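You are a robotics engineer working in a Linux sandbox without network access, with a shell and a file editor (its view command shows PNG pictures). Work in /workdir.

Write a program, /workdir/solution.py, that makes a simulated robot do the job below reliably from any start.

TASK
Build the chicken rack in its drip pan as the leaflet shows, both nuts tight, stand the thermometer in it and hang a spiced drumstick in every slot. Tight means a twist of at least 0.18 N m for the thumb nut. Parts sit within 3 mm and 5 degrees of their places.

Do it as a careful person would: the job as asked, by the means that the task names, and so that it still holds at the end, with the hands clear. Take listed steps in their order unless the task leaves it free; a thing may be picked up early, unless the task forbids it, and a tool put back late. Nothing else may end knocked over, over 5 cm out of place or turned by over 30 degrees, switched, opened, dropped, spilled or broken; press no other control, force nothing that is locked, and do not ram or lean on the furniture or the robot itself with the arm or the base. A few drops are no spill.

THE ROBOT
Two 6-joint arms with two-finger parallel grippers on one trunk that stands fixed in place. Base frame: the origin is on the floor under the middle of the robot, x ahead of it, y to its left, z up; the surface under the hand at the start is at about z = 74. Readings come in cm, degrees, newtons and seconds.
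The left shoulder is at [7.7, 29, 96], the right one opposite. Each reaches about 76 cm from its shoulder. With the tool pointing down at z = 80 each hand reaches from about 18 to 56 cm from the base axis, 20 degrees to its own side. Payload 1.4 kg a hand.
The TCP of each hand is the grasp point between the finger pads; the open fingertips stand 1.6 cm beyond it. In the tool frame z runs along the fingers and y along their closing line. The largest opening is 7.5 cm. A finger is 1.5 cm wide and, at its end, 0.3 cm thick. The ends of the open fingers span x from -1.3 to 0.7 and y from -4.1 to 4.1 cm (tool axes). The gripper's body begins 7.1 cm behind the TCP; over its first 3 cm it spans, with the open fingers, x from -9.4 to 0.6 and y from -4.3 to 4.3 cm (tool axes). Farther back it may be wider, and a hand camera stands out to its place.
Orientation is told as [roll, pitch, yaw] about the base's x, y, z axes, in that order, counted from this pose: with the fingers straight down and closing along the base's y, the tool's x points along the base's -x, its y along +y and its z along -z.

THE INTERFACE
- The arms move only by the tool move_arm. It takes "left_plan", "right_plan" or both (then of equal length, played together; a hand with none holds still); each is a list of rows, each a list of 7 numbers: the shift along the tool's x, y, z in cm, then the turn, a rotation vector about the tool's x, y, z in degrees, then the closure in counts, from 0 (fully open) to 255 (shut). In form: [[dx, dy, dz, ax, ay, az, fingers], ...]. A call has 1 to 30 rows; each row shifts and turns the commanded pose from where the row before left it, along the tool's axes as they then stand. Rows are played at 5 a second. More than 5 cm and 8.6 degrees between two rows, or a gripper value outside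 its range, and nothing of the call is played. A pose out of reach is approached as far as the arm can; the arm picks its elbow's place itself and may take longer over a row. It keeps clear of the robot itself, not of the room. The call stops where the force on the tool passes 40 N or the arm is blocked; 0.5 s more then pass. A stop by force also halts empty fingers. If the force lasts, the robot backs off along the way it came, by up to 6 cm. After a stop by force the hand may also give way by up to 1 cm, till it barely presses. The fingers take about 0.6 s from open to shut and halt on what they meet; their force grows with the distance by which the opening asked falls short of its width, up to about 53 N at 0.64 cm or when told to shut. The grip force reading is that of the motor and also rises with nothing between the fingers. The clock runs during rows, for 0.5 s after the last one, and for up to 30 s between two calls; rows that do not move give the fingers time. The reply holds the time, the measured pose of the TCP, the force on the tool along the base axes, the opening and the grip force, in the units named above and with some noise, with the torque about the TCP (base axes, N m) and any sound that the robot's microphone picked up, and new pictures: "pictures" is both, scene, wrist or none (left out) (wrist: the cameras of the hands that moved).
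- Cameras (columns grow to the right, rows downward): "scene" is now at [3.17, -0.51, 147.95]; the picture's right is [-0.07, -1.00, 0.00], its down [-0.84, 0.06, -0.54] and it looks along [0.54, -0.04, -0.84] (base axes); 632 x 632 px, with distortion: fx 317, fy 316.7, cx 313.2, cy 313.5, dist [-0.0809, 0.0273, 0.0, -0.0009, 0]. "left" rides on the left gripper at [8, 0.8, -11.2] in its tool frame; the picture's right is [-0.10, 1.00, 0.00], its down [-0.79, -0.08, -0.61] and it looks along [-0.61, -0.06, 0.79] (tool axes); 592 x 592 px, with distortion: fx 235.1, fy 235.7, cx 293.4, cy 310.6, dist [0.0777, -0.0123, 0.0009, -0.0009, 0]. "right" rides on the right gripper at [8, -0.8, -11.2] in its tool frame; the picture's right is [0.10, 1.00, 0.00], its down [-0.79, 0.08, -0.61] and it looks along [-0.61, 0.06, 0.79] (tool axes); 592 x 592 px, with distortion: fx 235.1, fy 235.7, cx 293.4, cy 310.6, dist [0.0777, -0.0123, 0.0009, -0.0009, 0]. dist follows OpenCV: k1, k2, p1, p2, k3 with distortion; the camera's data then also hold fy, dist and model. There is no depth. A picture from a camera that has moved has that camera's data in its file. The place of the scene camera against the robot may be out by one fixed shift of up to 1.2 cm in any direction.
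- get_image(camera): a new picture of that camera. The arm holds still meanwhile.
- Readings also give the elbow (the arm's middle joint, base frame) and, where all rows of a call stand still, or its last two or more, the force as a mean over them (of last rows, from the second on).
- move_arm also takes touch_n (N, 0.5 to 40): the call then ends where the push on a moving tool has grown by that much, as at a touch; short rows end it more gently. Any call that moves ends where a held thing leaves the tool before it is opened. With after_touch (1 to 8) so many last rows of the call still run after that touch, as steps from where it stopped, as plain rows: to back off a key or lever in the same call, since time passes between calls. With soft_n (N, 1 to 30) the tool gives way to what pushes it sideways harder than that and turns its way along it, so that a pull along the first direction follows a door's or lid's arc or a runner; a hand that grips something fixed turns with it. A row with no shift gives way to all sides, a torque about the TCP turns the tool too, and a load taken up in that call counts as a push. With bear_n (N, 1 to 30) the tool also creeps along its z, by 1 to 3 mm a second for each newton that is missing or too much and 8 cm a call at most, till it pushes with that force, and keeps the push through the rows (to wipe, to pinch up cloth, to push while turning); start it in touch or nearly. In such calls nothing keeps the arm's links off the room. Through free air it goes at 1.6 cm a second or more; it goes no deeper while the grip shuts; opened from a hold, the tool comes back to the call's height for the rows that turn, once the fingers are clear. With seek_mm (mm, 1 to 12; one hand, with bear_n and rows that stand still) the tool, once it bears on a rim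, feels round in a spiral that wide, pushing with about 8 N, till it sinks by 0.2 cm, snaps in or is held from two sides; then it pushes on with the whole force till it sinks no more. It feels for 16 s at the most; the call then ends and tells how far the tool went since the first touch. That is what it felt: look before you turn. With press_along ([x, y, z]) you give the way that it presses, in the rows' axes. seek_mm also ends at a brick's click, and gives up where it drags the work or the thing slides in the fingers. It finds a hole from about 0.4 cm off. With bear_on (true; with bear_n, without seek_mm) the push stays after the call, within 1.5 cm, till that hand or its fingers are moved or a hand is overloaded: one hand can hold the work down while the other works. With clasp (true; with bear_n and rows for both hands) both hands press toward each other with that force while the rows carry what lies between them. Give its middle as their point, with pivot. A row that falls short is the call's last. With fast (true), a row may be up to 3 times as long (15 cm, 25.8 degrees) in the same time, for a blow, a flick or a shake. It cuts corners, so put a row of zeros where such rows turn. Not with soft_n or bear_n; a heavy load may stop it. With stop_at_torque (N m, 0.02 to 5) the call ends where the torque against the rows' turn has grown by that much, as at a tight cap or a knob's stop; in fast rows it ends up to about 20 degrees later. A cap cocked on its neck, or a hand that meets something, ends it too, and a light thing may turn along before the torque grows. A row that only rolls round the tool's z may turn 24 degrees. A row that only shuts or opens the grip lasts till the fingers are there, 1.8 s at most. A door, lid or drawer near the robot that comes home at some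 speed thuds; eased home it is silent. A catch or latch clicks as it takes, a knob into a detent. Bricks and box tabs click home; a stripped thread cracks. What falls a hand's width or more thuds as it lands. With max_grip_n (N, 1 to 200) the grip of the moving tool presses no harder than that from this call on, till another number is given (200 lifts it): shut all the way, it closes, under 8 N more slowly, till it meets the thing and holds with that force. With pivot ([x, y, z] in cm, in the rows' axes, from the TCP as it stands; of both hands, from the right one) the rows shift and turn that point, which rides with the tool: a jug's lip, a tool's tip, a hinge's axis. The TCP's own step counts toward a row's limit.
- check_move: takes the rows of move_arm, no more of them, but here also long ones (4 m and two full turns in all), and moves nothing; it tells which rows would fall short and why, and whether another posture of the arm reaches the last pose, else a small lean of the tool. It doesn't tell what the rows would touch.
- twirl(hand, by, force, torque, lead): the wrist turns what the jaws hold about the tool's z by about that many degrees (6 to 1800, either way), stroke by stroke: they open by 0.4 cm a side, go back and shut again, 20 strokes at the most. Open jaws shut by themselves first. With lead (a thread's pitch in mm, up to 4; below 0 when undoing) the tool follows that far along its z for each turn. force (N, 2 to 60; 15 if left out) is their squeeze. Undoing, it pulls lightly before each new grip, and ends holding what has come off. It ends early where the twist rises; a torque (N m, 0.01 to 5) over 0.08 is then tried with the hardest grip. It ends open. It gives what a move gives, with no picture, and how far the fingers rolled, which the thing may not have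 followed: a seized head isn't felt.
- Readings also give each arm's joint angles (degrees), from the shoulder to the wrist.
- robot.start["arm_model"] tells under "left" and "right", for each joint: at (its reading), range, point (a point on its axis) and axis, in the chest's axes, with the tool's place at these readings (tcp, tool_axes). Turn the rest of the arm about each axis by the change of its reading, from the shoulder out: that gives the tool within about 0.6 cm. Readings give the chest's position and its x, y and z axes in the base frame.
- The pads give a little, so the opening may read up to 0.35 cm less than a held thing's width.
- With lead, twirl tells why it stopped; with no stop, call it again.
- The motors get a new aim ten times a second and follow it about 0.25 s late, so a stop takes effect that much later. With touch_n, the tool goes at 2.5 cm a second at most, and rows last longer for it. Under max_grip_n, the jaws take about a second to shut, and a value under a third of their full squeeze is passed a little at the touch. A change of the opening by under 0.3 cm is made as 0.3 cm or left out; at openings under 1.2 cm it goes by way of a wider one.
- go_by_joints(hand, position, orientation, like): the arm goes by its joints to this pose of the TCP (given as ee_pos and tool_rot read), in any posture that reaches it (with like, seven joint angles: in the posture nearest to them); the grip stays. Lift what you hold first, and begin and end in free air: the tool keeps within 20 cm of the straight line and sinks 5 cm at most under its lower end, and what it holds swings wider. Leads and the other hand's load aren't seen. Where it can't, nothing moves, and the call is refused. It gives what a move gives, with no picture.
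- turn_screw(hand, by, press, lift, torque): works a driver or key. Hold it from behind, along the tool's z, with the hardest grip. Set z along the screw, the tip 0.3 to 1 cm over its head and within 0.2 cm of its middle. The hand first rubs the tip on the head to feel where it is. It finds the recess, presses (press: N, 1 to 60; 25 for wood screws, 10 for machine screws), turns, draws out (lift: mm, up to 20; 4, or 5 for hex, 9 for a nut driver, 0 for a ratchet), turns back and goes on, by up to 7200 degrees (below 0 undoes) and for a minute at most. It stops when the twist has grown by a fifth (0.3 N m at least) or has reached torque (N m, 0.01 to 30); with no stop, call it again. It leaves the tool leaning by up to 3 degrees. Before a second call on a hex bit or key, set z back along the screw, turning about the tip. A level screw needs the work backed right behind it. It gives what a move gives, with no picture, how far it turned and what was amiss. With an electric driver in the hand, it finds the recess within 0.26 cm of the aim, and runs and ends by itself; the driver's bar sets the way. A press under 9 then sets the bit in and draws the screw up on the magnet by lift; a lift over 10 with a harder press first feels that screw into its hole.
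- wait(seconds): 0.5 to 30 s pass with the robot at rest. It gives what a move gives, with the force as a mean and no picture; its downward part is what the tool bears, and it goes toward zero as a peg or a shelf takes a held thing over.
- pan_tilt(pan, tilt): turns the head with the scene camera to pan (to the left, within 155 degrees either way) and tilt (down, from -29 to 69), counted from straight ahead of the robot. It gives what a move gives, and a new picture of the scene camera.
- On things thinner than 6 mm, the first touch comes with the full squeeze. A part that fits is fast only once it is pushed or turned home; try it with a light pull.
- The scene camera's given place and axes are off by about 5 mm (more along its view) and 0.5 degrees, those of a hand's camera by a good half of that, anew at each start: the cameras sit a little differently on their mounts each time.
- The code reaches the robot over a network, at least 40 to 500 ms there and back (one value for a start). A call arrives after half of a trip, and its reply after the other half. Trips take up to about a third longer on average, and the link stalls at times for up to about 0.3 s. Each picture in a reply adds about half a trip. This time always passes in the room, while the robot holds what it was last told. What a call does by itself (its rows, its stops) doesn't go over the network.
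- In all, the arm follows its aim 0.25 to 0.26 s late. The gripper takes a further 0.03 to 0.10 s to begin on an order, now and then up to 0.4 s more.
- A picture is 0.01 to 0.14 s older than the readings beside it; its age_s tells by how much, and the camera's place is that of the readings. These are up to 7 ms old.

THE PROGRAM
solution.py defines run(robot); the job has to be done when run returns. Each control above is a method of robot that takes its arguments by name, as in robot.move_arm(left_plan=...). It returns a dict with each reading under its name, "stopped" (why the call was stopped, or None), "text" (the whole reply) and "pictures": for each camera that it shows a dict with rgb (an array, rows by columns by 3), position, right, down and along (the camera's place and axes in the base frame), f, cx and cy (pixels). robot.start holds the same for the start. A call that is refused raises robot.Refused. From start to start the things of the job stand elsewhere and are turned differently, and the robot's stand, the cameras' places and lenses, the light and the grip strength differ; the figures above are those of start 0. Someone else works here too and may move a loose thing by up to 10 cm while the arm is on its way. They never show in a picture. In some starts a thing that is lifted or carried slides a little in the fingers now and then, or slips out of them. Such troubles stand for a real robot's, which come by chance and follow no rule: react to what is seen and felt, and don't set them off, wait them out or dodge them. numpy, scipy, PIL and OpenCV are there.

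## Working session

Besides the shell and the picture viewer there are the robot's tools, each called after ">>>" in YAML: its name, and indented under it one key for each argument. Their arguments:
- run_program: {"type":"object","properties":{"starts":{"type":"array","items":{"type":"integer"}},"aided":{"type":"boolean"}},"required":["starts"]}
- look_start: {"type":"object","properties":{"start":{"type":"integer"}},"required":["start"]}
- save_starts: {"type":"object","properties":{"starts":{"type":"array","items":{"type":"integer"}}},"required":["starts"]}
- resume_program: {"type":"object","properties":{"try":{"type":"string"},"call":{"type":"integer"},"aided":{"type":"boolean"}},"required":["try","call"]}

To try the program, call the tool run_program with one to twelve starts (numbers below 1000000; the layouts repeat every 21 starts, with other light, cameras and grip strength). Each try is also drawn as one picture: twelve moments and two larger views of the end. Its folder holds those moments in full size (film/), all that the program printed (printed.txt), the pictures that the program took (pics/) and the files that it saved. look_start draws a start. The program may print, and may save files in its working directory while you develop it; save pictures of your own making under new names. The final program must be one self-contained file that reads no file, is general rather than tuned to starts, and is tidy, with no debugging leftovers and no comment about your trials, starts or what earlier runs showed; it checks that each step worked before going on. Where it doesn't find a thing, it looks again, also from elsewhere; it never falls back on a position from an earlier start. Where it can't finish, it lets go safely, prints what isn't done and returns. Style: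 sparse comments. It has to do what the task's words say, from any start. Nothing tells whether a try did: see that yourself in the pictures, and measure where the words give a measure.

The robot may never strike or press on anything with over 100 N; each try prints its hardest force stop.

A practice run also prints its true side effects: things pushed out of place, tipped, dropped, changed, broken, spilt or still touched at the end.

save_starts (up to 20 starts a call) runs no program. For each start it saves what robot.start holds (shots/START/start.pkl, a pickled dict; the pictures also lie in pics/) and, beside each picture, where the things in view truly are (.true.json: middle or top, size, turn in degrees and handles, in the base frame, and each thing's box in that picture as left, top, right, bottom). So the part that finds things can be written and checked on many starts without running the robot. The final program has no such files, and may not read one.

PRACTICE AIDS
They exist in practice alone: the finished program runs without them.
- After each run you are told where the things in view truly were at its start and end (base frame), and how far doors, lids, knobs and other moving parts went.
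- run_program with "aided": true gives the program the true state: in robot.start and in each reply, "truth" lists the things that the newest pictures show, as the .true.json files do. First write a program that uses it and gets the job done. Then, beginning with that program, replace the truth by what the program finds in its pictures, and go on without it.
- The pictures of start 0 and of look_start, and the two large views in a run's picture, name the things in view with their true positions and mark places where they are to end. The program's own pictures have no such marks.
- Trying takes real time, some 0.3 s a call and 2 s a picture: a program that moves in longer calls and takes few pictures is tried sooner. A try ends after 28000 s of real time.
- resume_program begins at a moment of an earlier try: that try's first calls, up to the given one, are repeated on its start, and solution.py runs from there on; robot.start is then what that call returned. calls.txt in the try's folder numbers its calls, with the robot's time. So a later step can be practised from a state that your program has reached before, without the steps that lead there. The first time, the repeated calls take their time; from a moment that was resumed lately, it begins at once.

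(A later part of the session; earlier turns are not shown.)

```bash
cd /workdir && cat src/l_job.py
```

```text
# ---------------------------------------------------------------- the job

RAIL = FLOOR + SHOULDER
BOSS = 2.0
HANG = PLATE - 4.48
NUT_TRAVEL = 0.6
PITCH = 0.1
FREE_TURN = 0.88 * 360 * NUT_TRAVEL / PITCH
SNUG, ENOUGH, TIGHT = 0.1, 0.23, 0.33
PAN_RANGE = (35.0, 52.0)


def bridging(T, half, near, far):
    """The pose T with its near and far ends raised."""
    return T @ pose((near + far) / 2 * Z, Ry(math.degrees((near - far) / (2 * half))))


class Job(Carrier):
    turned = FREE_TURN

    def in_pan(self, *point):
        return self.world.pose(self.pan) @ pose(point)

    def post(self, end):
        return max(self.world.all('upright'), key=lambda t: end * t.local[0, 3])

    def across(self, height, level):
        """The pose midway between the uprights, as they stand at that height."""
        near, far = (apply(self.world.pose(self.post(end)), height * Z) for end in (-1, 1))
        T = self.in_pan(0, 0, level)
        return pose(np.r_[(near + far)[:2] / 2, T[2, 3]], Rz(heading(far - near) - heading(T[:, 0])) @ T[:3, :3])

    def watch(self, arm, points):
        """Brings up the other hand for a second view; gives both cameras."""
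        other = self.arms[arm.other]
        self.face(other, points, 16, 35, 15, np.mean(points, 0) - self.world.camera(arm.hand)[0][:3, 3])
        return [arm.hand, other.hand]

    def descent(self, tip):
        """The line along which a tip of the held thing goes down: that of the shoulder alone, if it is steep enough."""
        rates = self.hop.arm.rates(apply(self.hop.thing.local, tip))[:3, 1]
        return rates / rates[2] if angle(rates / rates[2], Z) < 17 else Z

    def level(self, T, tip):
        """Takes a tip of the held thing up or down to its height in that pose; it may touch."""
        arm, point = self.hop.arm, apply(self.hop.thing.local, tip)
        if self.descent(tip) is Z:
            arm.glide(self.aim(T), 0.25, 0 * Z, point)
        else:
            arm.dip(self.miss(T, tip)[2], point)

    def hover(self, entry, aside, cameras, within, tip):
        """Sets a tip of the held thing just over its place in the entry pose, or a little aside."""
        arm, thing, line = self.hop.arm, self.hop.thing, self.descent(tip)

        def place():
            return shifted(entry(), aside + 0.45 * line)

        if self.miss(place(), tip)[2] > 0:
            arm.glide(self.aim(place()), point=apply(thing.local, tip))
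        else:
            self.level(place(), tip)
        for _ in range(3):
            self.confirm(cameras, self.pan, thing)
            say('  over', self.miss(place(), tip))  # DEV
            if arm.settle(self.aim(place()), apply(thing.local, tip), within, line) < 2.5:
                break

    def seat(self, entry, cameras, within, tip=(0, 0, 0), size=(0.25, 0.25, 0), swing=0):
        """Lowers a tip of the held thing into the opening that it meets at the entry pose, feeling about if need be."""
        arm, thing = self.hop.arm, self.hop.thing

        def height():
            return self.miss(entry(), tip)[2]

        for attempt in range(7):
            self.hover(entry, 0.06 * math.sqrt(attempt) * (Rz(137 * attempt) @ X) * np.sign(size), cameras, within, tip)
            for k in range(2):
                if height() > -0.35:
                    self.level(shifted(entry(), -0.55 * Z), tip)
                    say('  down', self.miss(entry(), tip), arm.force, self.descent(tip))  # DEV
                if height() > -0.2 and not k and (swing or attempt % 2 or self.descent(tip) is Z or not size[0]):
                    here = self.aim(shifted(entry(), (height() - 0.05) * Z))
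                    arm.stir(here, apply(thing.local, tip), size, 0.6 + 0.1 * attempt, swing)
                    say('  stir', self.miss(entry(), tip), arm.force)  # DEV
            if height() < -0.3:
                self.confirm(cameras, self.pan, thing)
                say('  seen', self.miss(entry(), tip))  # DEV
                if height() < -0.25 and norm(self.miss(entry(), tip)[:2]) < 0.45:
                    return
        raise Trouble('the %s did not go in' % thing.kind)

    def leave(self, goal, cameras, tips, within):
        """Lets go of the held thing and checks that it sits in its place."""
        world, thing = self.world, self.hop.thing
        self.let_go(self.pan)
        self.jostle()
        world.loosen(thing, (0.08, 0.08, 0.15, 1, 0.7, 0.5))
        for _ in range(2):
            self.confirm(cameras, self.pan, thing)
            say('  left', *[gap(goal(), world.pose(thing), tip)[:3] for tip in tips])  # DEV
            if all((abs(gap(goal(), world.pose(thing), tip)[:3]) < within).all() for tip in tips):
                thing.done = True
                return thing
            world.unsettle(thing, 0.15)
        raise Trouble('the %s does not sit right' % thing.kind)

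    def jostle(self):
        """Allows for the play of the uprights in their seats."""
        for t in self.world.all('upright'):
            if t.done:
                self.world.loosen(t, (0.04, 0.04, 0, 0.03, 0.03, 0.3))

    def shift_pan(self, goal):
        world, T = self.world, self.world.pose(self.pan)
        way = [between(T, goal, 0.5), goal]
        hop = cheapest(self.hops(self.pan, self.options(self.pan, [T, T], 1.6), self.options(self.pan, way, 1.0), way))
        if not hop:
            raise Trouble('there is no grip on the pan')
        self.take(hop)
        hop.arm.glide(self.aim(goal), 0.4, 2 * unit(gap(T, goal)[:3]))
        self.let_go()
        T = world.pose(self.pan)
        world.put(self.pan, pose((*T[:2, 3], TABLE), Rz(heading(T[:, 0]))), lying(0.4, 1.5))
        self.confirm([hop.arm.hand], self.pan)

    def place_pan(self):
        """Draws the pan a little way, if that is needed to reach all of the rack."""
        T = self.world.pose(self.pan)
        if self.pan.done or PAN_RANGE[0] < T[0, 3] < PAN_RANGE[1]:
            return
        if self.hop:
            self.discard()
        way = np.clip(T[0, 3] + 4 * np.sign(PAN_RANGE[0] - T[0, 3]), PAN_RANGE[0], PAN_RANGE[1] + 1) - T[0, 3]
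        goals = [shifted(T, way * Rz(a) @ X) for a in range(-20, 21, 5)]
        self.shift_pan(max(goals, key=lambda goal: room_for(self.world, self.pan, goal)))
        self.pan.done = True

    def fit_upright(self, end):
        def goal():
            return self.in_pan(end * SPAN, 0, FLOOR)

        arm = self.bring('upright', lambda: from_above(goal()))
        cameras = self.watch(arm, apply(goal(), [(0, -4, 1), (0, 4, 1)]))
        self.confirm(cameras, self.pan, arm.load)
        self.seat(lambda: shifted(goal(), (SEAT - FLOOR) * Z), cameras, (0.07, 0.07, 0.25, 1, 1.5, 0.5))
        arm.glide(self.aim(goal()), 0.25, -Z)
        thing = self.leave(goal, cameras, [(0, -5, 0), (0, 5, 0), (0, 0, 8)], 0.3)
        self.world.assume(thing, lambda T: [*T[:2, 2], T[2, 3] - FLOOR], [0.001, 0.001, 0.03])

    def fit_brace(self):
        def goal(near=0.0, far=0.0):
            return bridging(self.across(CHEEK, FLOOR + FOOT + 0.6), 12.5, near, far)

        def way():
            return [goal() @ T for T in (pose((0, 4, 6), Ry(-13)), pose((0, 0, 5), Ry(-13)), pose(1.8 * Z), pose())]

        arm = self.bring('brace', way)
        cameras = self.watch(arm, apply(goal(), [(-12, 0, 1), (-10, 0, 3)]))
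        for k in (0, 1) if self.miss(goal())[2] > 4 else ():
            self.confirm(cameras, self.pan, arm.load)
            arm.glide(self.aim(way()[k]))
            arm.settle(self.aim(way()[k]), arm.load.local[:3, 3], (0.08, 0.2, 0.25, 2, 1, 0.7))
        self.confirm(cameras, self.pan, arm.load)
        self.seat(lambda: goal(1, 2.1), cameras, (0.12, 0.07, 0.25, 2, 0.8, 0.7), -12.5 * X, (0, 0.3, 0))
        cameras = self.watch(arm, apply(goal(), [(12, 0, 1), (10, 0, 1)]))
        self.hover(lambda: goal(0, 1), 0 * Z, cameras, (0.3, 0.15, 0.5, 2, 1.5, 1), 12.5 * X)
        arm.glide(self.aim(goal(0.1, 0.3)), 0.25, 0 * Z)

        # Loose between the fingers and led from side to side, it drops into its cradles.
        arm.jaws(arm.width + 0.5)
        for y in (0.6, -0.6, 0):
            arm.glide(self.aim(goal(0.2, 0.2) @ pose(y * Y)), 0.15, 0 * Z)
        self.world.put(arm.load, goal(), lying(0.1, 0.3), self.pan)
        self.leave(goal, cameras, [-12 * X, 12 * X], (0.6, 0.35, 0.75))

    def fit_rail(self):
        def goal():
            return self.across(STUD_TOP, RAIL)

        def onto(end, near, far):
            T = bridging(goal(), SPAN, near, far)
            return shifted(T, (apply(self.world.pose(self.post(end)), STUD_TOP * Z) - apply(T, end * SPAN * X)) * [1, 1, 0])

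        arm, stud = self.bring('rail', lambda: from_above(goal())), STUD_TOP - SHOULDER
        cameras = self.watch(arm, apply(goal(), [(-SPAN, 0, 1), (-SPAN, 0, -2), (-12, 0, 4)]))
        self.confirm(cameras, self.pan, arm.load)
        self.seat(lambda: onto(-1, stud, stud + 1.3), cameras, (0.04, 0.04, 0.25, 2, 0.8, 0.4), -SPAN * X)
        cameras = self.watch(arm, apply(goal(), [(SPAN, 0, 1), (SPAN, 0, -2), (12, 0, 2.5)]))
        self.seat(lambda: onto(1, 0.3, stud), cameras, (0.04, 0.04, 0.25, 2, 0.6, 0.7), SPAN * X)
        arm.glide(self.aim(goal()), 0.25, -Z)
        self.leave(goal, cameras, [(x, y, 0) for x in (-SPAN, SPAN) for y in (-2, 2)], 0.3)

    def rack_part(self, kind, point):
        return next((t for t in self.world.all(kind) if t.known and t.parent is self.pan and norm(t.local[:3, 3] - point) < 2), None)

    def feel_stud(self, entry, cameras):
        """Rests the held nut on the stud, beside its hole; gives its height there."""
        arm, nut = self.hop.arm, self.hop.thing
        self.hover(entry, 0.4 * Y, cameras, (0.15, 0.1, 0.3, 2, 2, 30), 0 * Z)
        for _ in range(2):
            self.level(shifted(entry(), 0.4 * Y - 0.55 * Z), 0 * Z)
        say('  felt', self.miss(entry()), arm.force)  # DEV
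        if self.miss(entry())[2] < -0.42:
            return 0
        self.world.unsettle(nut, 0.08)
        self.world.assume(nut, lambda T: gap(entry(), arm.tool @ T)[2:3], [0.05])
        self.confirm(cameras, self.pan, nut)
        say('  felt', self.miss(entry()), arm.force)  # DEV
        return self.miss(entry())[2]

    def fit_nut(self, end):
        def goal(height=0.0):
            return pose(apply(self.world.pose(self.post(end)), (SHOULDER + PLATE + height) * Z))

        nut = self.rack_part('nut', (end * SPAN, 0, RAIL + PLATE))
        if not nut or gap(goal(), self.world.pose(nut))[2] > NUT_TRAVEL + 0.3:
            arm = self.bring('nut', lambda: from_above(goal()))
            nut = arm.load
            cameras = self.watch(arm, apply(self.world.pose(nut), np.r_[1.5 * circle(6) + 0.7 * Z, [-0.5 * Z, -2.5 * Z]]))
            self.confirm(cameras, self.pan, nut)
            top = 1.08 + self.feel_stud(lambda: goal(1.15), cameras)
            first, last = sweep(arm, nut, goal()[:3, 3], inv(nut.local))
            swing = np.clip((first - last) / 2 - abs(wrap((first + last) / 2)), 5, 35)
            self.seat(lambda: goal(top), cameras, (0.04, 0.04, 0.25, 2, 2, 30), size=(0.17, 0.17, 0), swing=swing)
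            self.level(goal(top - 0.7), 0 * Z)
            say('  home', self.miss(goal(top)), arm.force)  # DEV
            self.turned = 0
            self.leave(lambda: goal(NUT_TRAVEL), cameras, [0 * Z, 2 * Z], 0.3).done = False
        self.tighten(nut, goal)

    def tighten(self, nut, goal):
        """Screws the nut down stroke by stroke, until the torque is well above what it was while it ran free."""
        world = self.world
        options = [(arm, grip.pose, *sweep(arm, nut, goal()[:3, 3], grip.pose))
                   for arm in self.arms.values() for grip in GRIPS['nut'] if grip.pose[2, 2] < -0.25]
        arm, grip, first, last = max(options, key=lambda o: min(o[2] - o[3], 200) * (150 - angle(o[1][:3, 2], -Z))
                                     - norm(o[0].tool[:3, 3] - goal()[:3, 3]))
        if first - last < 10:
            raise Trouble('the nut is out of reach')
        point, opening = inv(grip)[:3, 3], 4.2
        say('TURN', arm.hand, first, last, angle(grip[:3, 2], -Z))  # DEV

        def tool(a):
            return pose(world.pose(nut)[:3, 3], Rz(a)) @ grip

        def now():
            return (first + last) / 2 + wrap(heading((arm.tool @ inv(grip))[:, 0]) - (first + last) / 2)

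        def swing(to, rest=0, push=None):
            a = now()
            rows = 3 + int(max(abs(to - a) / 14, abs(arm.solve(tool(to)) - arm.q)[:5].max() / 5))
            arm.follow(arm.solve(np.array([tool(a + t * (to - a)) for t in eased(rows)])), rest, push, point,
                       fast=bool(abs(to - a) > 5 * rows))
            return a - now()

        def tight():
            return torques[-1] > TIGHT or sum(torque > ENOUGH for torque in torques[-9:]) > 4

        def screw():
            step = 8 if torques[-1] > SNUG else max(22, FREE_TURN - 1.5 * (first - last) - 100 - self.turned)
            step = max(swing(max(last, now() - step), 2, -Z), 4)
            self.turned += step
            nut.local = shifted(nut.local, -np.clip(gap(goal(), world.pose(nut))[2], 0, PITCH * step / 360) * Z)
            reading = arm.reply[arm.hand + '_ft_torque'][2]
            if self.turned < FREE_TURN and reading < 2 * TIGHT:
                idle.append((now(), reading))
            else:
                torques.append(reading - np.median([r for _, r in sorted(idle, key=lambda i: abs(i[0] - now()))[:3]] or 0.05))
            say('  stroke %.0f at %.0f sum %.0f' % (step, now(), self.turned), 'h %.2f' % gap(goal(), world.pose(nut))[2], gap(tool(now()), arm.tool, point)[:5], arm.force, arm.reply[arm.hand + '_ft_torque'], arm.width, '%.2f' % torques[-1])  # DEV

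        middle = (first + last) / 2
        away = unit(Z - tool(middle)[:3, 2])
        if arm.clearance(arm.solve(np.array([shifted(tool(a), BACK * away) for a in (first, middle, last)]))).min() < 2:
            self.park(self.arms[arm.other])
        arm.jaws(opening)
        arm.travel(arm.solve(shifted(tool(middle), BACK * away)))
        self.confirm([arm.hand], self.pan, nut)
        arm.glide(tool(middle))
        idle, torques, most = [], [0], max(self.turned, FREE_TURN) + 1200
        for stroke in itertools.count():
            swing(first)
            if stroke % 4 == 0:
                world.loosen(nut, (0.02, 0.02, 0.05, 0, 0, 0))
                self.look([arm.hand], self.pan)
                stud = apply(inv(world.pose(self.pan)), goal()[:3, 3])
                world.assume(nut, lambda T: [*T[:2, 2], *(T[:2, 3] - stud[:2])], [0.005, 0.005, 0.03, 0.03])
            arm.settle(tool(first), point, (0.15, 0.15, 0.15, 2, 2, 10))
            arm.jaws(0, 200 if self.turned + first - last > FREE_TURN else 30)
            if not 2.4 < arm.width < 3.2:
                nut.lost = True
                raise Trouble('the fingers missed the nut')
            while now() > last + 5 and not tight() and self.turned < most:
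                screw()
            arm.closure = round(255 * (1 - opening / OPEN))
            arm.follow([arm.q], 1, 0 * Z)
            if tight() or self.turned >= most:
                break
        say('TIGHT', '%.0f' % self.turned, '%.2f' % torques[-1], stroke)  # DEV
        arm.glide(shifted(arm.tool, BACK * unit(Z - arm.tool[:3, 2])))
        self.jostle()
        self.confirm([arm.hand], self.pan, nut)
        if not tight() or gap(goal(), world.pose(nut))[2] > 0.25:
            raise Trouble('the nut is not tight')
        nut.done = True

    def fit_thermometer(self):
        def goal(height=0.0):
            return pose(apply(self.world.pose(self.world.one('rail')), BOSS * Z) + (height - 2.95) * Z)

        arm = self.bring('thermometer', lambda: [goal(9.5), goal(4.5), goal()])
        cameras = self.watch(arm, apply(goal(), [3 * Z, 7 * Z]))
        self.confirm(cameras, self.pan, arm.load)
        if self.miss(goal())[2] > 6:
            self.seat(lambda: goal(7.1), cameras, (0.06, 0.06, 0.25, 2, 2, 30), -4.15 * Z)
        for height in (5, 3, 1.5, 0):
            arm.glide(self.aim(goal(height)), 0.4, 0 * Z)
            say('  down', self.miss(goal()), arm.force)  # DEV
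        self.leave(goal, cameras, [3.5 * Z], 0.3)

    def hang_drumstick(self, side, x):
        def goal(out=3.15, height=0.0):
            T = self.world.pose(self.world.one('rail'))
            return pose(apply(T, (x, side * out, 0)) + (HANG + height) * Z)

        arm, neck = self.bring('drumstick', lambda: [goal(out, 0.9) for out in (7.5, 5, 3.15)]), 3.6 * Z
        thing = arm.load
        self.confirm([arm.hand], self.pan, thing)
        arm.glide(self.aim(goal(5.8, 0.9)))
        self.confirm([arm.hand], self.pan, thing)
        arm.settle(self.aim(goal(5.8, 0.9)), apply(thing.local, neck), (0.1, 0.3, 0.15, 5, 5, 10))
        arm.glide(self.aim(goal(3.1, 0.9)), 0.5, 0 * Z)
        say('  in', self.miss(goal(), neck), arm.force)  # DEV
        if norm(self.miss(goal(), neck)[:2]) > 0.6:
            raise Trouble('the drumstick did not go into its slot')
        arm.dip(self.miss(goal(), neck)[2] - 0.2, apply(thing.local, neck))
        self.let_go(self.pan)
        self.world.put(thing, goal(), np.zeros(6), self.pan)
        self.world.loosen(thing, (0.1, 0.3, 0.1, 3, 3, 0), about=apply(goal(), KNOB * Z))
        self.confirm([arm.hand], self.pan, thing)
        say('  hung', gap(goal(), self.world.pose(thing), KNOB * Z))  # DEV
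        if (abs(gap(goal(), self.world.pose(thing), KNOB * Z)[:3]) > (0.5, 1.0, 0.5)).any():
            raise Trouble('the drumstick does not hang right')
        thing.done = True

    def steps(self):
        """The leaflet's steps: their names, the part and where it ends in the pan, and what does it."""
        ends = {1: 'far', -1: 'near'}
        for end in (1, -1):
            yield 'the %s upright' % ends[end], 'upright', (end * SPAN, 0, FLOOR), functools.partial(self.fit_upright, end)
        yield 'the brace', 'brace', (0, 0, FLOOR + FOOT + 0.6), self.fit_brace
        yield 'the rail', 'rail', (0, 0, RAIL), self.fit_rail
        for end in (-1, 1):
            yield 'the %s nut' % ends[end], 'nut', (end * SPAN, 0, RAIL + PLATE), functools.partial(self.fit_nut, end)
        yield 'the thermometer', 'thermometer', (0, 0, RAIL + BOSS - 2.95), self.fit_thermometer
        for n, (side, x) in enumerate(itertools.product((-1, 1), SLOTS[::-1]), 1):
            yield 'drumstick %d' % n, 'drumstick', (x, side * 3.3, RAIL + HANG), functools.partial(self.hang_drumstick, side, x)

    def open_steps(self):
        parts = [(name, self.rack_part(kind, point), action) for name, kind, point, action in self.steps()]
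        return {name: action for name, part, action in parts if not (part and part.done)}

    def attempt(self, action):
        try:
            action()
            return True
        except Trouble as trouble:
            self.trouble = trouble
            say('TROUBLE', trouble, [f.name + str(f.lineno) for f in traceback.extract_tb(trouble.__traceback__)[1:] if f.name[-1] != '2'])  # DEV
            return False

    def work(self):
        for hand in HANDS:
            self.world.see_fingers(self.world.view(hand, self.robot.start['pictures'][hand]))
        if any(self.attempt(self.survey) for _ in range(3)):
            self.build()

    def build(self):
        tries = collections.Counter()
        while self.open_steps():
            name, action = next(iter(self.open_steps().items()))
            tries[name] += 1
            if tries[name] > 4:
                break
            say('STEP', name, self.arms['right'].reply['time'], self.arms['left'].reply['time']); checkpoint(self, name)  # DEV
            if not (self.attempt(self.place_pan) and self.attempt(action)):
                any(self.attempt(self.recover) for _ in range(2))
        if self.hop:
            self.attempt(self.discard)
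        for arm in self.arms.values():
            self.attempt(functools.partial(self.park, arm))
```

```bash
cd /workdir && cat src/k_carry.py src/j_look.py
```

```text
# ---------------------------------------------------------------- taking and putting down

LIFT = 3.5
STALK = {'drumstick': SHANK, 'thermometer': -3}
SQUEEZE = {'drumstick': 18, 'thermometer': 30, 'nut': 30, 'pan': 40}
Hop = collections.namedtuple('Hop', 'cost thing arm grip take give way')


def cheapest(hops):
    return min(hops, key=lambda hop: hop.cost, default=None)


def from_above(T):
    return [shifted(T, LIFT * Z), T]


class Carrier(Observer):
    hop = None

    def options(self, thing, way, slack, keys=None):
        grips = GRIPS[thing.kind]
        return {(arm, i): reach for arm in self.arms.values() for i, reach in reaches(
            arm, thing, way, slack, {i: g for i, g in enumerate(grips) if keys is None or (arm, i) in keys}).items()}

    def pickups(self, thing):
        """The ways to take a thing; the stalk of a far one may be met askew, as the closing fingers turn it."""
        T = self.world.pose(thing)
        found = self.options(thing, from_above(T), 1.6) or self.options(thing, from_above(T), 0.9)
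        if thing.kind in STALK and len(found) < 8:
            point = STALK[thing.kind] * Z
            keys = {(arm, i) for arm in self.arms.values() for i, grip in enumerate(GRIPS[thing.kind])
                    if norm(apply(grip.pose, PAD) - point) < 0.5}
            for skew in (15, -15, 30, -30, 45, -45):
                turned = pose(apply(T, point), Rz(skew) @ T[:3, :3]) @ pose(-point)
                for key, reach in self.options(thing, from_above(turned), 1.6 + abs(skew) / 15, keys).items():
                    reach = reach._replace(cost=reach.cost + abs(skew) / 25, spin=inv(T) @ turned @ reach.spin)
                    found[key] = min(reach, found.get(key, reach), key=lambda r: r.cost)
        return found

    @staticmethod
    def hops(thing, starts, ends, way):
        grips = GRIPS[thing.kind]
        return [Hop(take.cost + ends[arm, i].cost + grips[i].cost, thing, arm, grips[i], take, ends[arm, i], way)
                for (arm, i), take in starts.items() if (arm, i) in ends]

    def detour(self, thing, starts, ends):
        """A hop to a free place; if possible, one from which the next hop reaches the end."""
        T = self.world.pose(thing)
        rests = KINDS[thing.kind][2]
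        rests = [rests[0], max(rests, key=lambda rest: rest[2, :3] @ T[2, :3])]
        found, good = [], 0
        for place in itertools.islice(resting_places(self.world, thing, rests), 150 * bool(starts)):
            way = from_above(place)
            onward = cheapest(self.hops(thing, self.options(thing, way, 1.6, ends), ends, way))
            hop = (onward or not found) and cheapest(self.hops(thing, starts, self.options(thing, way, 1.0, starts), way))
            if hop:
                cost = max(hop.cost, onward.cost) + 0.5 * onward.cost if onward else 99
                found.append(hop._replace(cost=cost + 1 + norm(gap(T, place)[:3]) / 40))
                good += bool(onward)
            if good == 8:
                break
        return found

    def plan(self, things, way):
        """The best first hop toward the end of the way, for any one of the things."""
        ends = self.options(things[0], way, 1.0)
        if not ends:
            raise Trouble('the place of the %s is out of reach' % things[0].kind)
        starts = {t: self.pickups(t) for t in things}
        hops = [hop for t in things for hop in self.hops(t, starts[t], ends, way)]
        for t in sorted(things, key=lambda t: -len(starts[t])):
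            if not hops or cheapest(hops).cost > 9:
                hops += self.detour(t, starts[t], ends)
        if not hops:
            raise Trouble('there is no grip on the %s' % things[0].kind)
        return cheapest(hops)

    def replan(self, way):
        """The hop along that way with the grip as it is now, if there is one."""
        hop = self.hop
        give = reaches(hop.arm, hop.thing, way, 1.0, {0: hop.grip._replace(pose=inv(hop.thing.local))}).get(0)
        if give:
            self.world.respin(hop.thing, inv(give.spin))
            self.hop = hop._replace(give=give, way=way)
        return give

    def aim(self, T):
        return T @ inv(self.hop.thing.local)

    def miss(self, T, tip=(0, 0, 0)):
        return gap(T, self.world.pose(self.hop.thing), tip)

    def take(self, hop):
        world, arm, thing = self.world, hop.arm, hop.thing

        def target(back):
            return shifted(world.pose(thing) @ hop.take.spin @ hop.grip.pose, back * hop.take.away)

        self.park(self.arms[arm.other])
        arm.jaws(hop.take.opening)
        arm.travel(arm.solve(target(BACK)))
        self.confirm([arm.hand], thing)
        arm.glide(target(2.2))
        self.confirm([arm.hand], thing)
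        arm.settle(target(2.2), PAD, (0.25, 0.25, 0.4, 2, 2, 2))
        arm.glide(target(0))
        self.confirm([arm.hand], thing)
        arm.settle(target(0), PAD, (0.12, 0.12, 0.12, 1, 1, 1))
        arm.jaws(0, SQUEEZE.get(thing.kind, 200))
        if not -0.55 < arm.width - hop.grip.width < 0.3 + (thing.kind == 'drumstick'):
            thing.lost = True
            arm.jaws(hop.take.opening)
            raise Trouble('the fingers missed the %s' % thing.kind)
        skew = min(angle(hop.take.spin[:3, 2], Z), 50) / 8 * (thing.kind in STALK)
        world.hand_over(thing, arm.hand)
        world.respin(thing, hop.take.spin @ inv(hop.give.spin))
        world.loosen(thing, np.array([0.04, 0.15, 0.04, 1, 0.5, 1]) * (1 + skew), arm.tool[:3, :3], apply(arm.tool, PAD))
        middle = apply(hop.give.spin @ hop.grip.pose, PAD)
        world.assume(thing, lambda T: apply(T, middle)[1:2], [0.04])
        arm.expect(MASS[thing.kind])
        self.hop = hop

    def let_go(self, parent=None):
        hop, arm = self.hop, self.hop.arm
        arm.press(0 * Z)
        self.world.hand_over(hop.thing, parent)
        self.hop = None
        arm.jaws(max(hop.give.opening, arm.width + 0.9))
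        arm.glide(shifted(arm.tool, BACK * hop.give.away))

    def set_down(self):
        world, arm, thing, (above, place) = self.world, self.hop.arm, self.hop.thing, self.hop.way
        arm.travel(arm.solve(self.aim(above)))
        self.look([arm.hand], thing)
        arm.glide(self.aim(shifted(place, 0.4 * Z)))
        arm.dip(self.miss(place)[2] + 0.15, thing.local[:3, 3])
        self.let_go()
        world.put(thing, shifted(place, gap(place, thing.local)[:3] * [1, 1, 0]), lying(0.3, 3))
        self.confirm([arm.hand], thing)

    def discard(self):
        """Sets down what is in the hand at any free place."""
        thing = self.hop.thing
        here = self.world.pose(thing)
        for rests in (KINDS[thing.kind][2][:1], KINDS[thing.kind][2]):
            places = list(itertools.islice(resting_places(self.world, thing, rests), 150))
            if any(self.replan(from_above(T)) for T in sorted(places, key=lambda T: norm(gap(here, T)[:3]))):
                return self.set_down()
        raise Trouble('there is no place for the %s' % thing.kind)

    def candidates(self, kind, goal):
        """The loose things for a place: one that is in it already, else those on its side of the pan, else all."""
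        world = self.world
        loose = [t for t in world.all(kind) if not t.done]
        if not any(t.known for t in loose):
            self.seek(loose[0])
        loose, across = [t for t in loose if t.known], inv(world.pose(self.pan))[1]
        return ([t for t in loose if norm(gap(world.pose(t), goal)[:3]) < 3]
                or [t for t in loose if (across @ goal)[3] * np.sign(across @ world.pose(t))[3] > 2] or loose)

    def bring(self, kind, way):
        """Brings a loose thing of that kind to the start of a way, changing the grip on the table where needed."""
        for _ in range(5):
            if self.hop and not (self.hop.thing.kind == kind and self.replan(way())):
                self.discard()
            if not self.hop:
                stations = way()
                hop = self.plan(self.candidates(kind, stations[-1]), stations)
                self.take(hop)
                hop.arm.glide(shifted(hop.arm.tool, (LIFT if norm(self.miss(stations[-1])[:3]) > 3 else 1.5) * Z))
                self.confirm([hop.arm.hand], hop.thing)
                if hop.way is not stations:
                    self.set_down()
                    continue
            arm = self.hop.arm
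            if norm(self.miss(way()[-2])[:3]) > 2.5:
                arm.travel(arm.solve(self.aim(way()[0])))
            return arm
        raise Trouble('no grip on the %s leads to its place' % kind)

    def withdraw(self, arm):
        """Takes the hand out of a tight spot."""
        if arm.load:
            way = self.hop.way
            distances = [norm(self.miss(T)[:3]) for T in way]
            if min(distances) < 3:
                for T in way[:max(1, np.argmin(distances))][::-1]:
                    arm.glide(self.aim(T), push=0 * Z)
        elif arm.clearance([arm.q])[0] < 1.5:
            if arm.closure == 255:
                arm.jaws(arm.width + 1.2)
            goals = np.array([shifted(arm.tool, 3 * unit(share * Z - (1 - share) * arm.tool[:3, 2])) for share in (0, 0.5, 1)])
            Q = arm.solve(goals)
            arm.glide(goals[np.argmax(arm.clearance(Q) + np.minimum(spare(Q).min(1), 0))], push=0 * Z)

    def recover(self):
        """After trouble: frees the hands, and finds what has fallen or been moved."""
        world = self.world
        if self.hop:
            arm, thing = self.hop.arm, self.hop.thing
            arm.play([], 2)
            thin = self.hop.grip.width < 0.6
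            if arm.width < self.hop.grip.width - 0.6 and arm.width < 0.25 or thing is self.pan or thin and thing.lost:
                world.hand_over(thing, None)
                thing.lost, self.hop = True, None
        for arm in self.arms.values():
            self.withdraw(arm)
        if self.hop and self.hop.thing.lost:
            thing, thing.lost = self.hop.thing, False
            tries = [0.5, 1, 1.5, 2] * 6
            if world.follow([self.picture(self.hop.arm.hand)], [thing], tries).get(thing, 1) < SEEN + 0.1:
                self.discard()
        for thing in world.things:
            if thing.lost:
                self.seek(thing)


# ---------------------------------------------------------------- looking

PARK = np.array([-50, -10, 100, 70, 90, 0.0])
SEEN = 0.45
LIKELY = {'table': 0.1, 'block': 0.25, 'nut': 0.4, 'thermometer': 0.5}
APART = {'board': 20, 'nut': 2.5, 'drumstick': 3}


class Observer:
    def __init__(self, robot):
        self.robot = robot
        self.world = World(robot.start)
        self.arms = {h: Arm(robot, self.world, h) for h in HANDS}
        self.pan = self.world.one('pan')
        self.views = collections.deque(maxlen=5)

    def picture(self, camera):
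        self.views.append(self.world.view(camera, self.robot.get_image(camera=camera)['pictures'][camera]))
        return self.views[-1]

    def look(self, cameras, *things):
        return self.world.follow([self.picture(camera) for camera in cameras], things)

    def confirm(self, cameras, *things):
        for _ in range(2):
            seen = self.look(cameras, *things)
            missing = [t for t in things if seen.get(t, 1) < SEEN]
            if not missing:
                return
        for t in missing:
            t.lost = True
        raise Trouble('the %s is not where it was' % missing[0].kind)

    def park(self, arm):
        if norm((arm.q - PARK) * LEVER) > 5:
            arm.travel(PARK)

    def free_arm(self, point):
        return min(self.arms.values(), key=lambda arm: norm(point - shoulder(arm.hand)) + 99 * bool(arm.load))

    def face(self, arm, points, near, far, lowest=35, unlike=None):
        """Brings a hand's camera to where it sees the points, if possible not along a given direction."""
        world, rng, n = self.world, self.world.rng, 6000
        points = np.reshape(points, (-1, 3))
        A = Rz(rng.uniform(0, 360, n)) @ Ry(rng.uniform(90 + lowest, 175, n)) @ Rz(rng.uniform(0, 360, n))
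        distance, aside = rng.uniform(near, far, n), rng.uniform(-25, 25, n)
        eyes = points.mean(0) - distance[:, None] * A[:, :, 2]
        T = np.tile(np.eye(4), (n, 1, 1))
        T[:, :3, :3] = A @ Rx(aside) @ Ry(rng.uniform(5, 25, n))
        T[:, :3, 3] = eyes - T[:, :3, :3] @ world.mount[arm.hand][:3, 3]
        Q = arm.solve(T)
        cost = 2 * distance / near + strain(Q) + np.linalg.norm((Q - arm.q) * LEVER, axis=1) / 60 + abs(aside) / 80
        if unlike is not None:
            cost += 2.5 * (A[:, :, 2] @ unit(unlike)) ** 2
        best = [i for i in np.argsort(cost) if spare(Q[i]).min() > 2][:400]
        options = []
        for i in np.array(best)[arm.clearance(Q[best], load=arm.load, apart=4.5) > 2.5][:90] if best else ():
            there = copy.copy(world)
            there.q = {**world.q, arm.hand: Q[i] - world.joint_error(arm.hand, Q[i])}
            lost = there.hidden(arm.hand, eyes[i], points + 2.2 * unit(eyes[i] - points))
            lost |= there.behind_robot(arm.hand, eyes[i], points)
            seen = apply(inv(T[i] @ world.mount[arm.hand]), points)
            options.append((cost[i] + 8 * (lost | (abs(seen[:, :2]).max(1) > 1.05 * seen[:, 2])).mean(), i))
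        if options:
            arm.travel(Q[min(options)[1]])
        elif far < 60:
            self.face(arm, points, near + 5, far + 20, min(lowest, 20), unlike)
        else:
            raise Trouble('there is no place to look from')

    def accept(self, things, found, least):
        """Gives the best poses that were found to things of one kind that are still missing."""
        world, kind = self.world, things[0].kind
        for score, T in found:
            missing = [t for t in things if not t.known]
            apart = [norm(T[:3, 3] - world.pose(t)[:3, 3]) for t in world.all(kind) if t.known]
            if missing and score > least and min(apart, default=99) > APART.get(kind, 4):
                world.put(missing[0], T @ pose(R=Rz(180 * (kind == 'pan' and T[0, 0] < 0))), lying(1.0, 4))

    def scan(self, views, kind, centre=(55, 0), radius=65):
        things = self.world.all(kind)
        self.accept(things, find(self.world, views, things[0], centre, radius, count=6 + len(things)), LIKELY.get(kind, 0.45))

    def survey(self):
        world, left, right = self.world, *self.arms.values()
        for arm in self.arms.values():
            arm.travel(np.r_[min(arm.q[0], 25), PARK[1:]])
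            self.park(arm)
        for t in world.things:
            t.known = False
        view = world.view('scene', self.robot.pan_tilt(pan=-4, tilt=60)['pictures']['scene'])
        for kind in ('leaflet', 'board', 'drumstick', 'pan'):
            self.scan([view], kind, radius=40)
        if not self.pan.known:
            raise Trouble('the pan is not in sight')
        self.scan([view], 'table', self.pan.local[:3, 3] + 14 * X, 13)
        for kind in ('rail', 'brace', 'upright'):
            self.scan([view], kind)
        world.see(view, search=False)
        for x, y in ((20, 42), (25, 30), (18, 0)):
            self.face(left, self.on_top(x, y), 28, 40, 50)
            self.look(['left'])
        self.park(left)
        self.views.append(view)
        for x, y in ((15, -5), (10, -38), (28, -42), (42, -35)):
            self.face(right, self.on_top(x, y), 28, 45, 40)
            self.look(['right'])
        for kind in ('block', 'thermometer', 'nut'):
            self.scan(self.views, kind)
        world.see(self.views[-1], search=False)

    def on_top(self, x, y):
        """A point over the table, counted from the middle of its near edge."""
        return self.world.one('table').local[:3, 3] + [x - TABLE_HALF[0], y, 2]

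    def inspect(self, thing):
        """Looks at a thing closely from two sides; tells whether it is there."""
        world, along = self.world, None
        for _ in range(2):
            middle = apply(world.pose(thing), (thing.shape.low + thing.shape.high) / 2)
            arm = self.free_arm(middle)
            self.face(arm, middle, 18 + 0.5 * thing.shape.extent, 40, 40, along)
            along = middle - world.camera(arm.hand)[0][:3, 3]
            if self.look([arm.hand], thing).get(thing, 0) < SEEN + 0.1:
                return False
        return True

    def seek(self, thing):
        """Looks for a thing about where it was last, and then all over the table."""
        world = self.world
        last = world.pose(thing)[:3, 3] * [1, 1, 0] + (TABLE + 2) * Z if thing.known else self.on_top(20, -40)
        everywhere = sorted((self.on_top(x, y) for x in (12, 36) for y in (-38, -13, 13, 38)), key=lambda p: norm(p - last))
        places = [(last, 15)] * thing.known + [(p, 21) for p in everywhere]
        thing.known = thing.lost = thing.done = False
        for centre, radius in places:
            arm, along = self.free_arm(centre), None
            if not self.arms[arm.other].load:
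                self.park(self.arms[arm.other])
            for _ in range(2):
                self.face(arm, centre, 26, 42, 45, along)
                self.look([arm.hand])
                along = centre - world.camera(arm.hand)[0][:3, 3]
            self.picture('scene')
            for guess in find(world, list(self.views)[-3:], thing, centre, radius, True)[:3]:
                self.accept([thing], [guess], 0.7 * LIKELY.get(thing.kind, 0.45))
                if thing.known and self.inspect(thing):
                    return
                thing.known = False
        raise Trouble('the %s cannot be found' % thing.kind)
```

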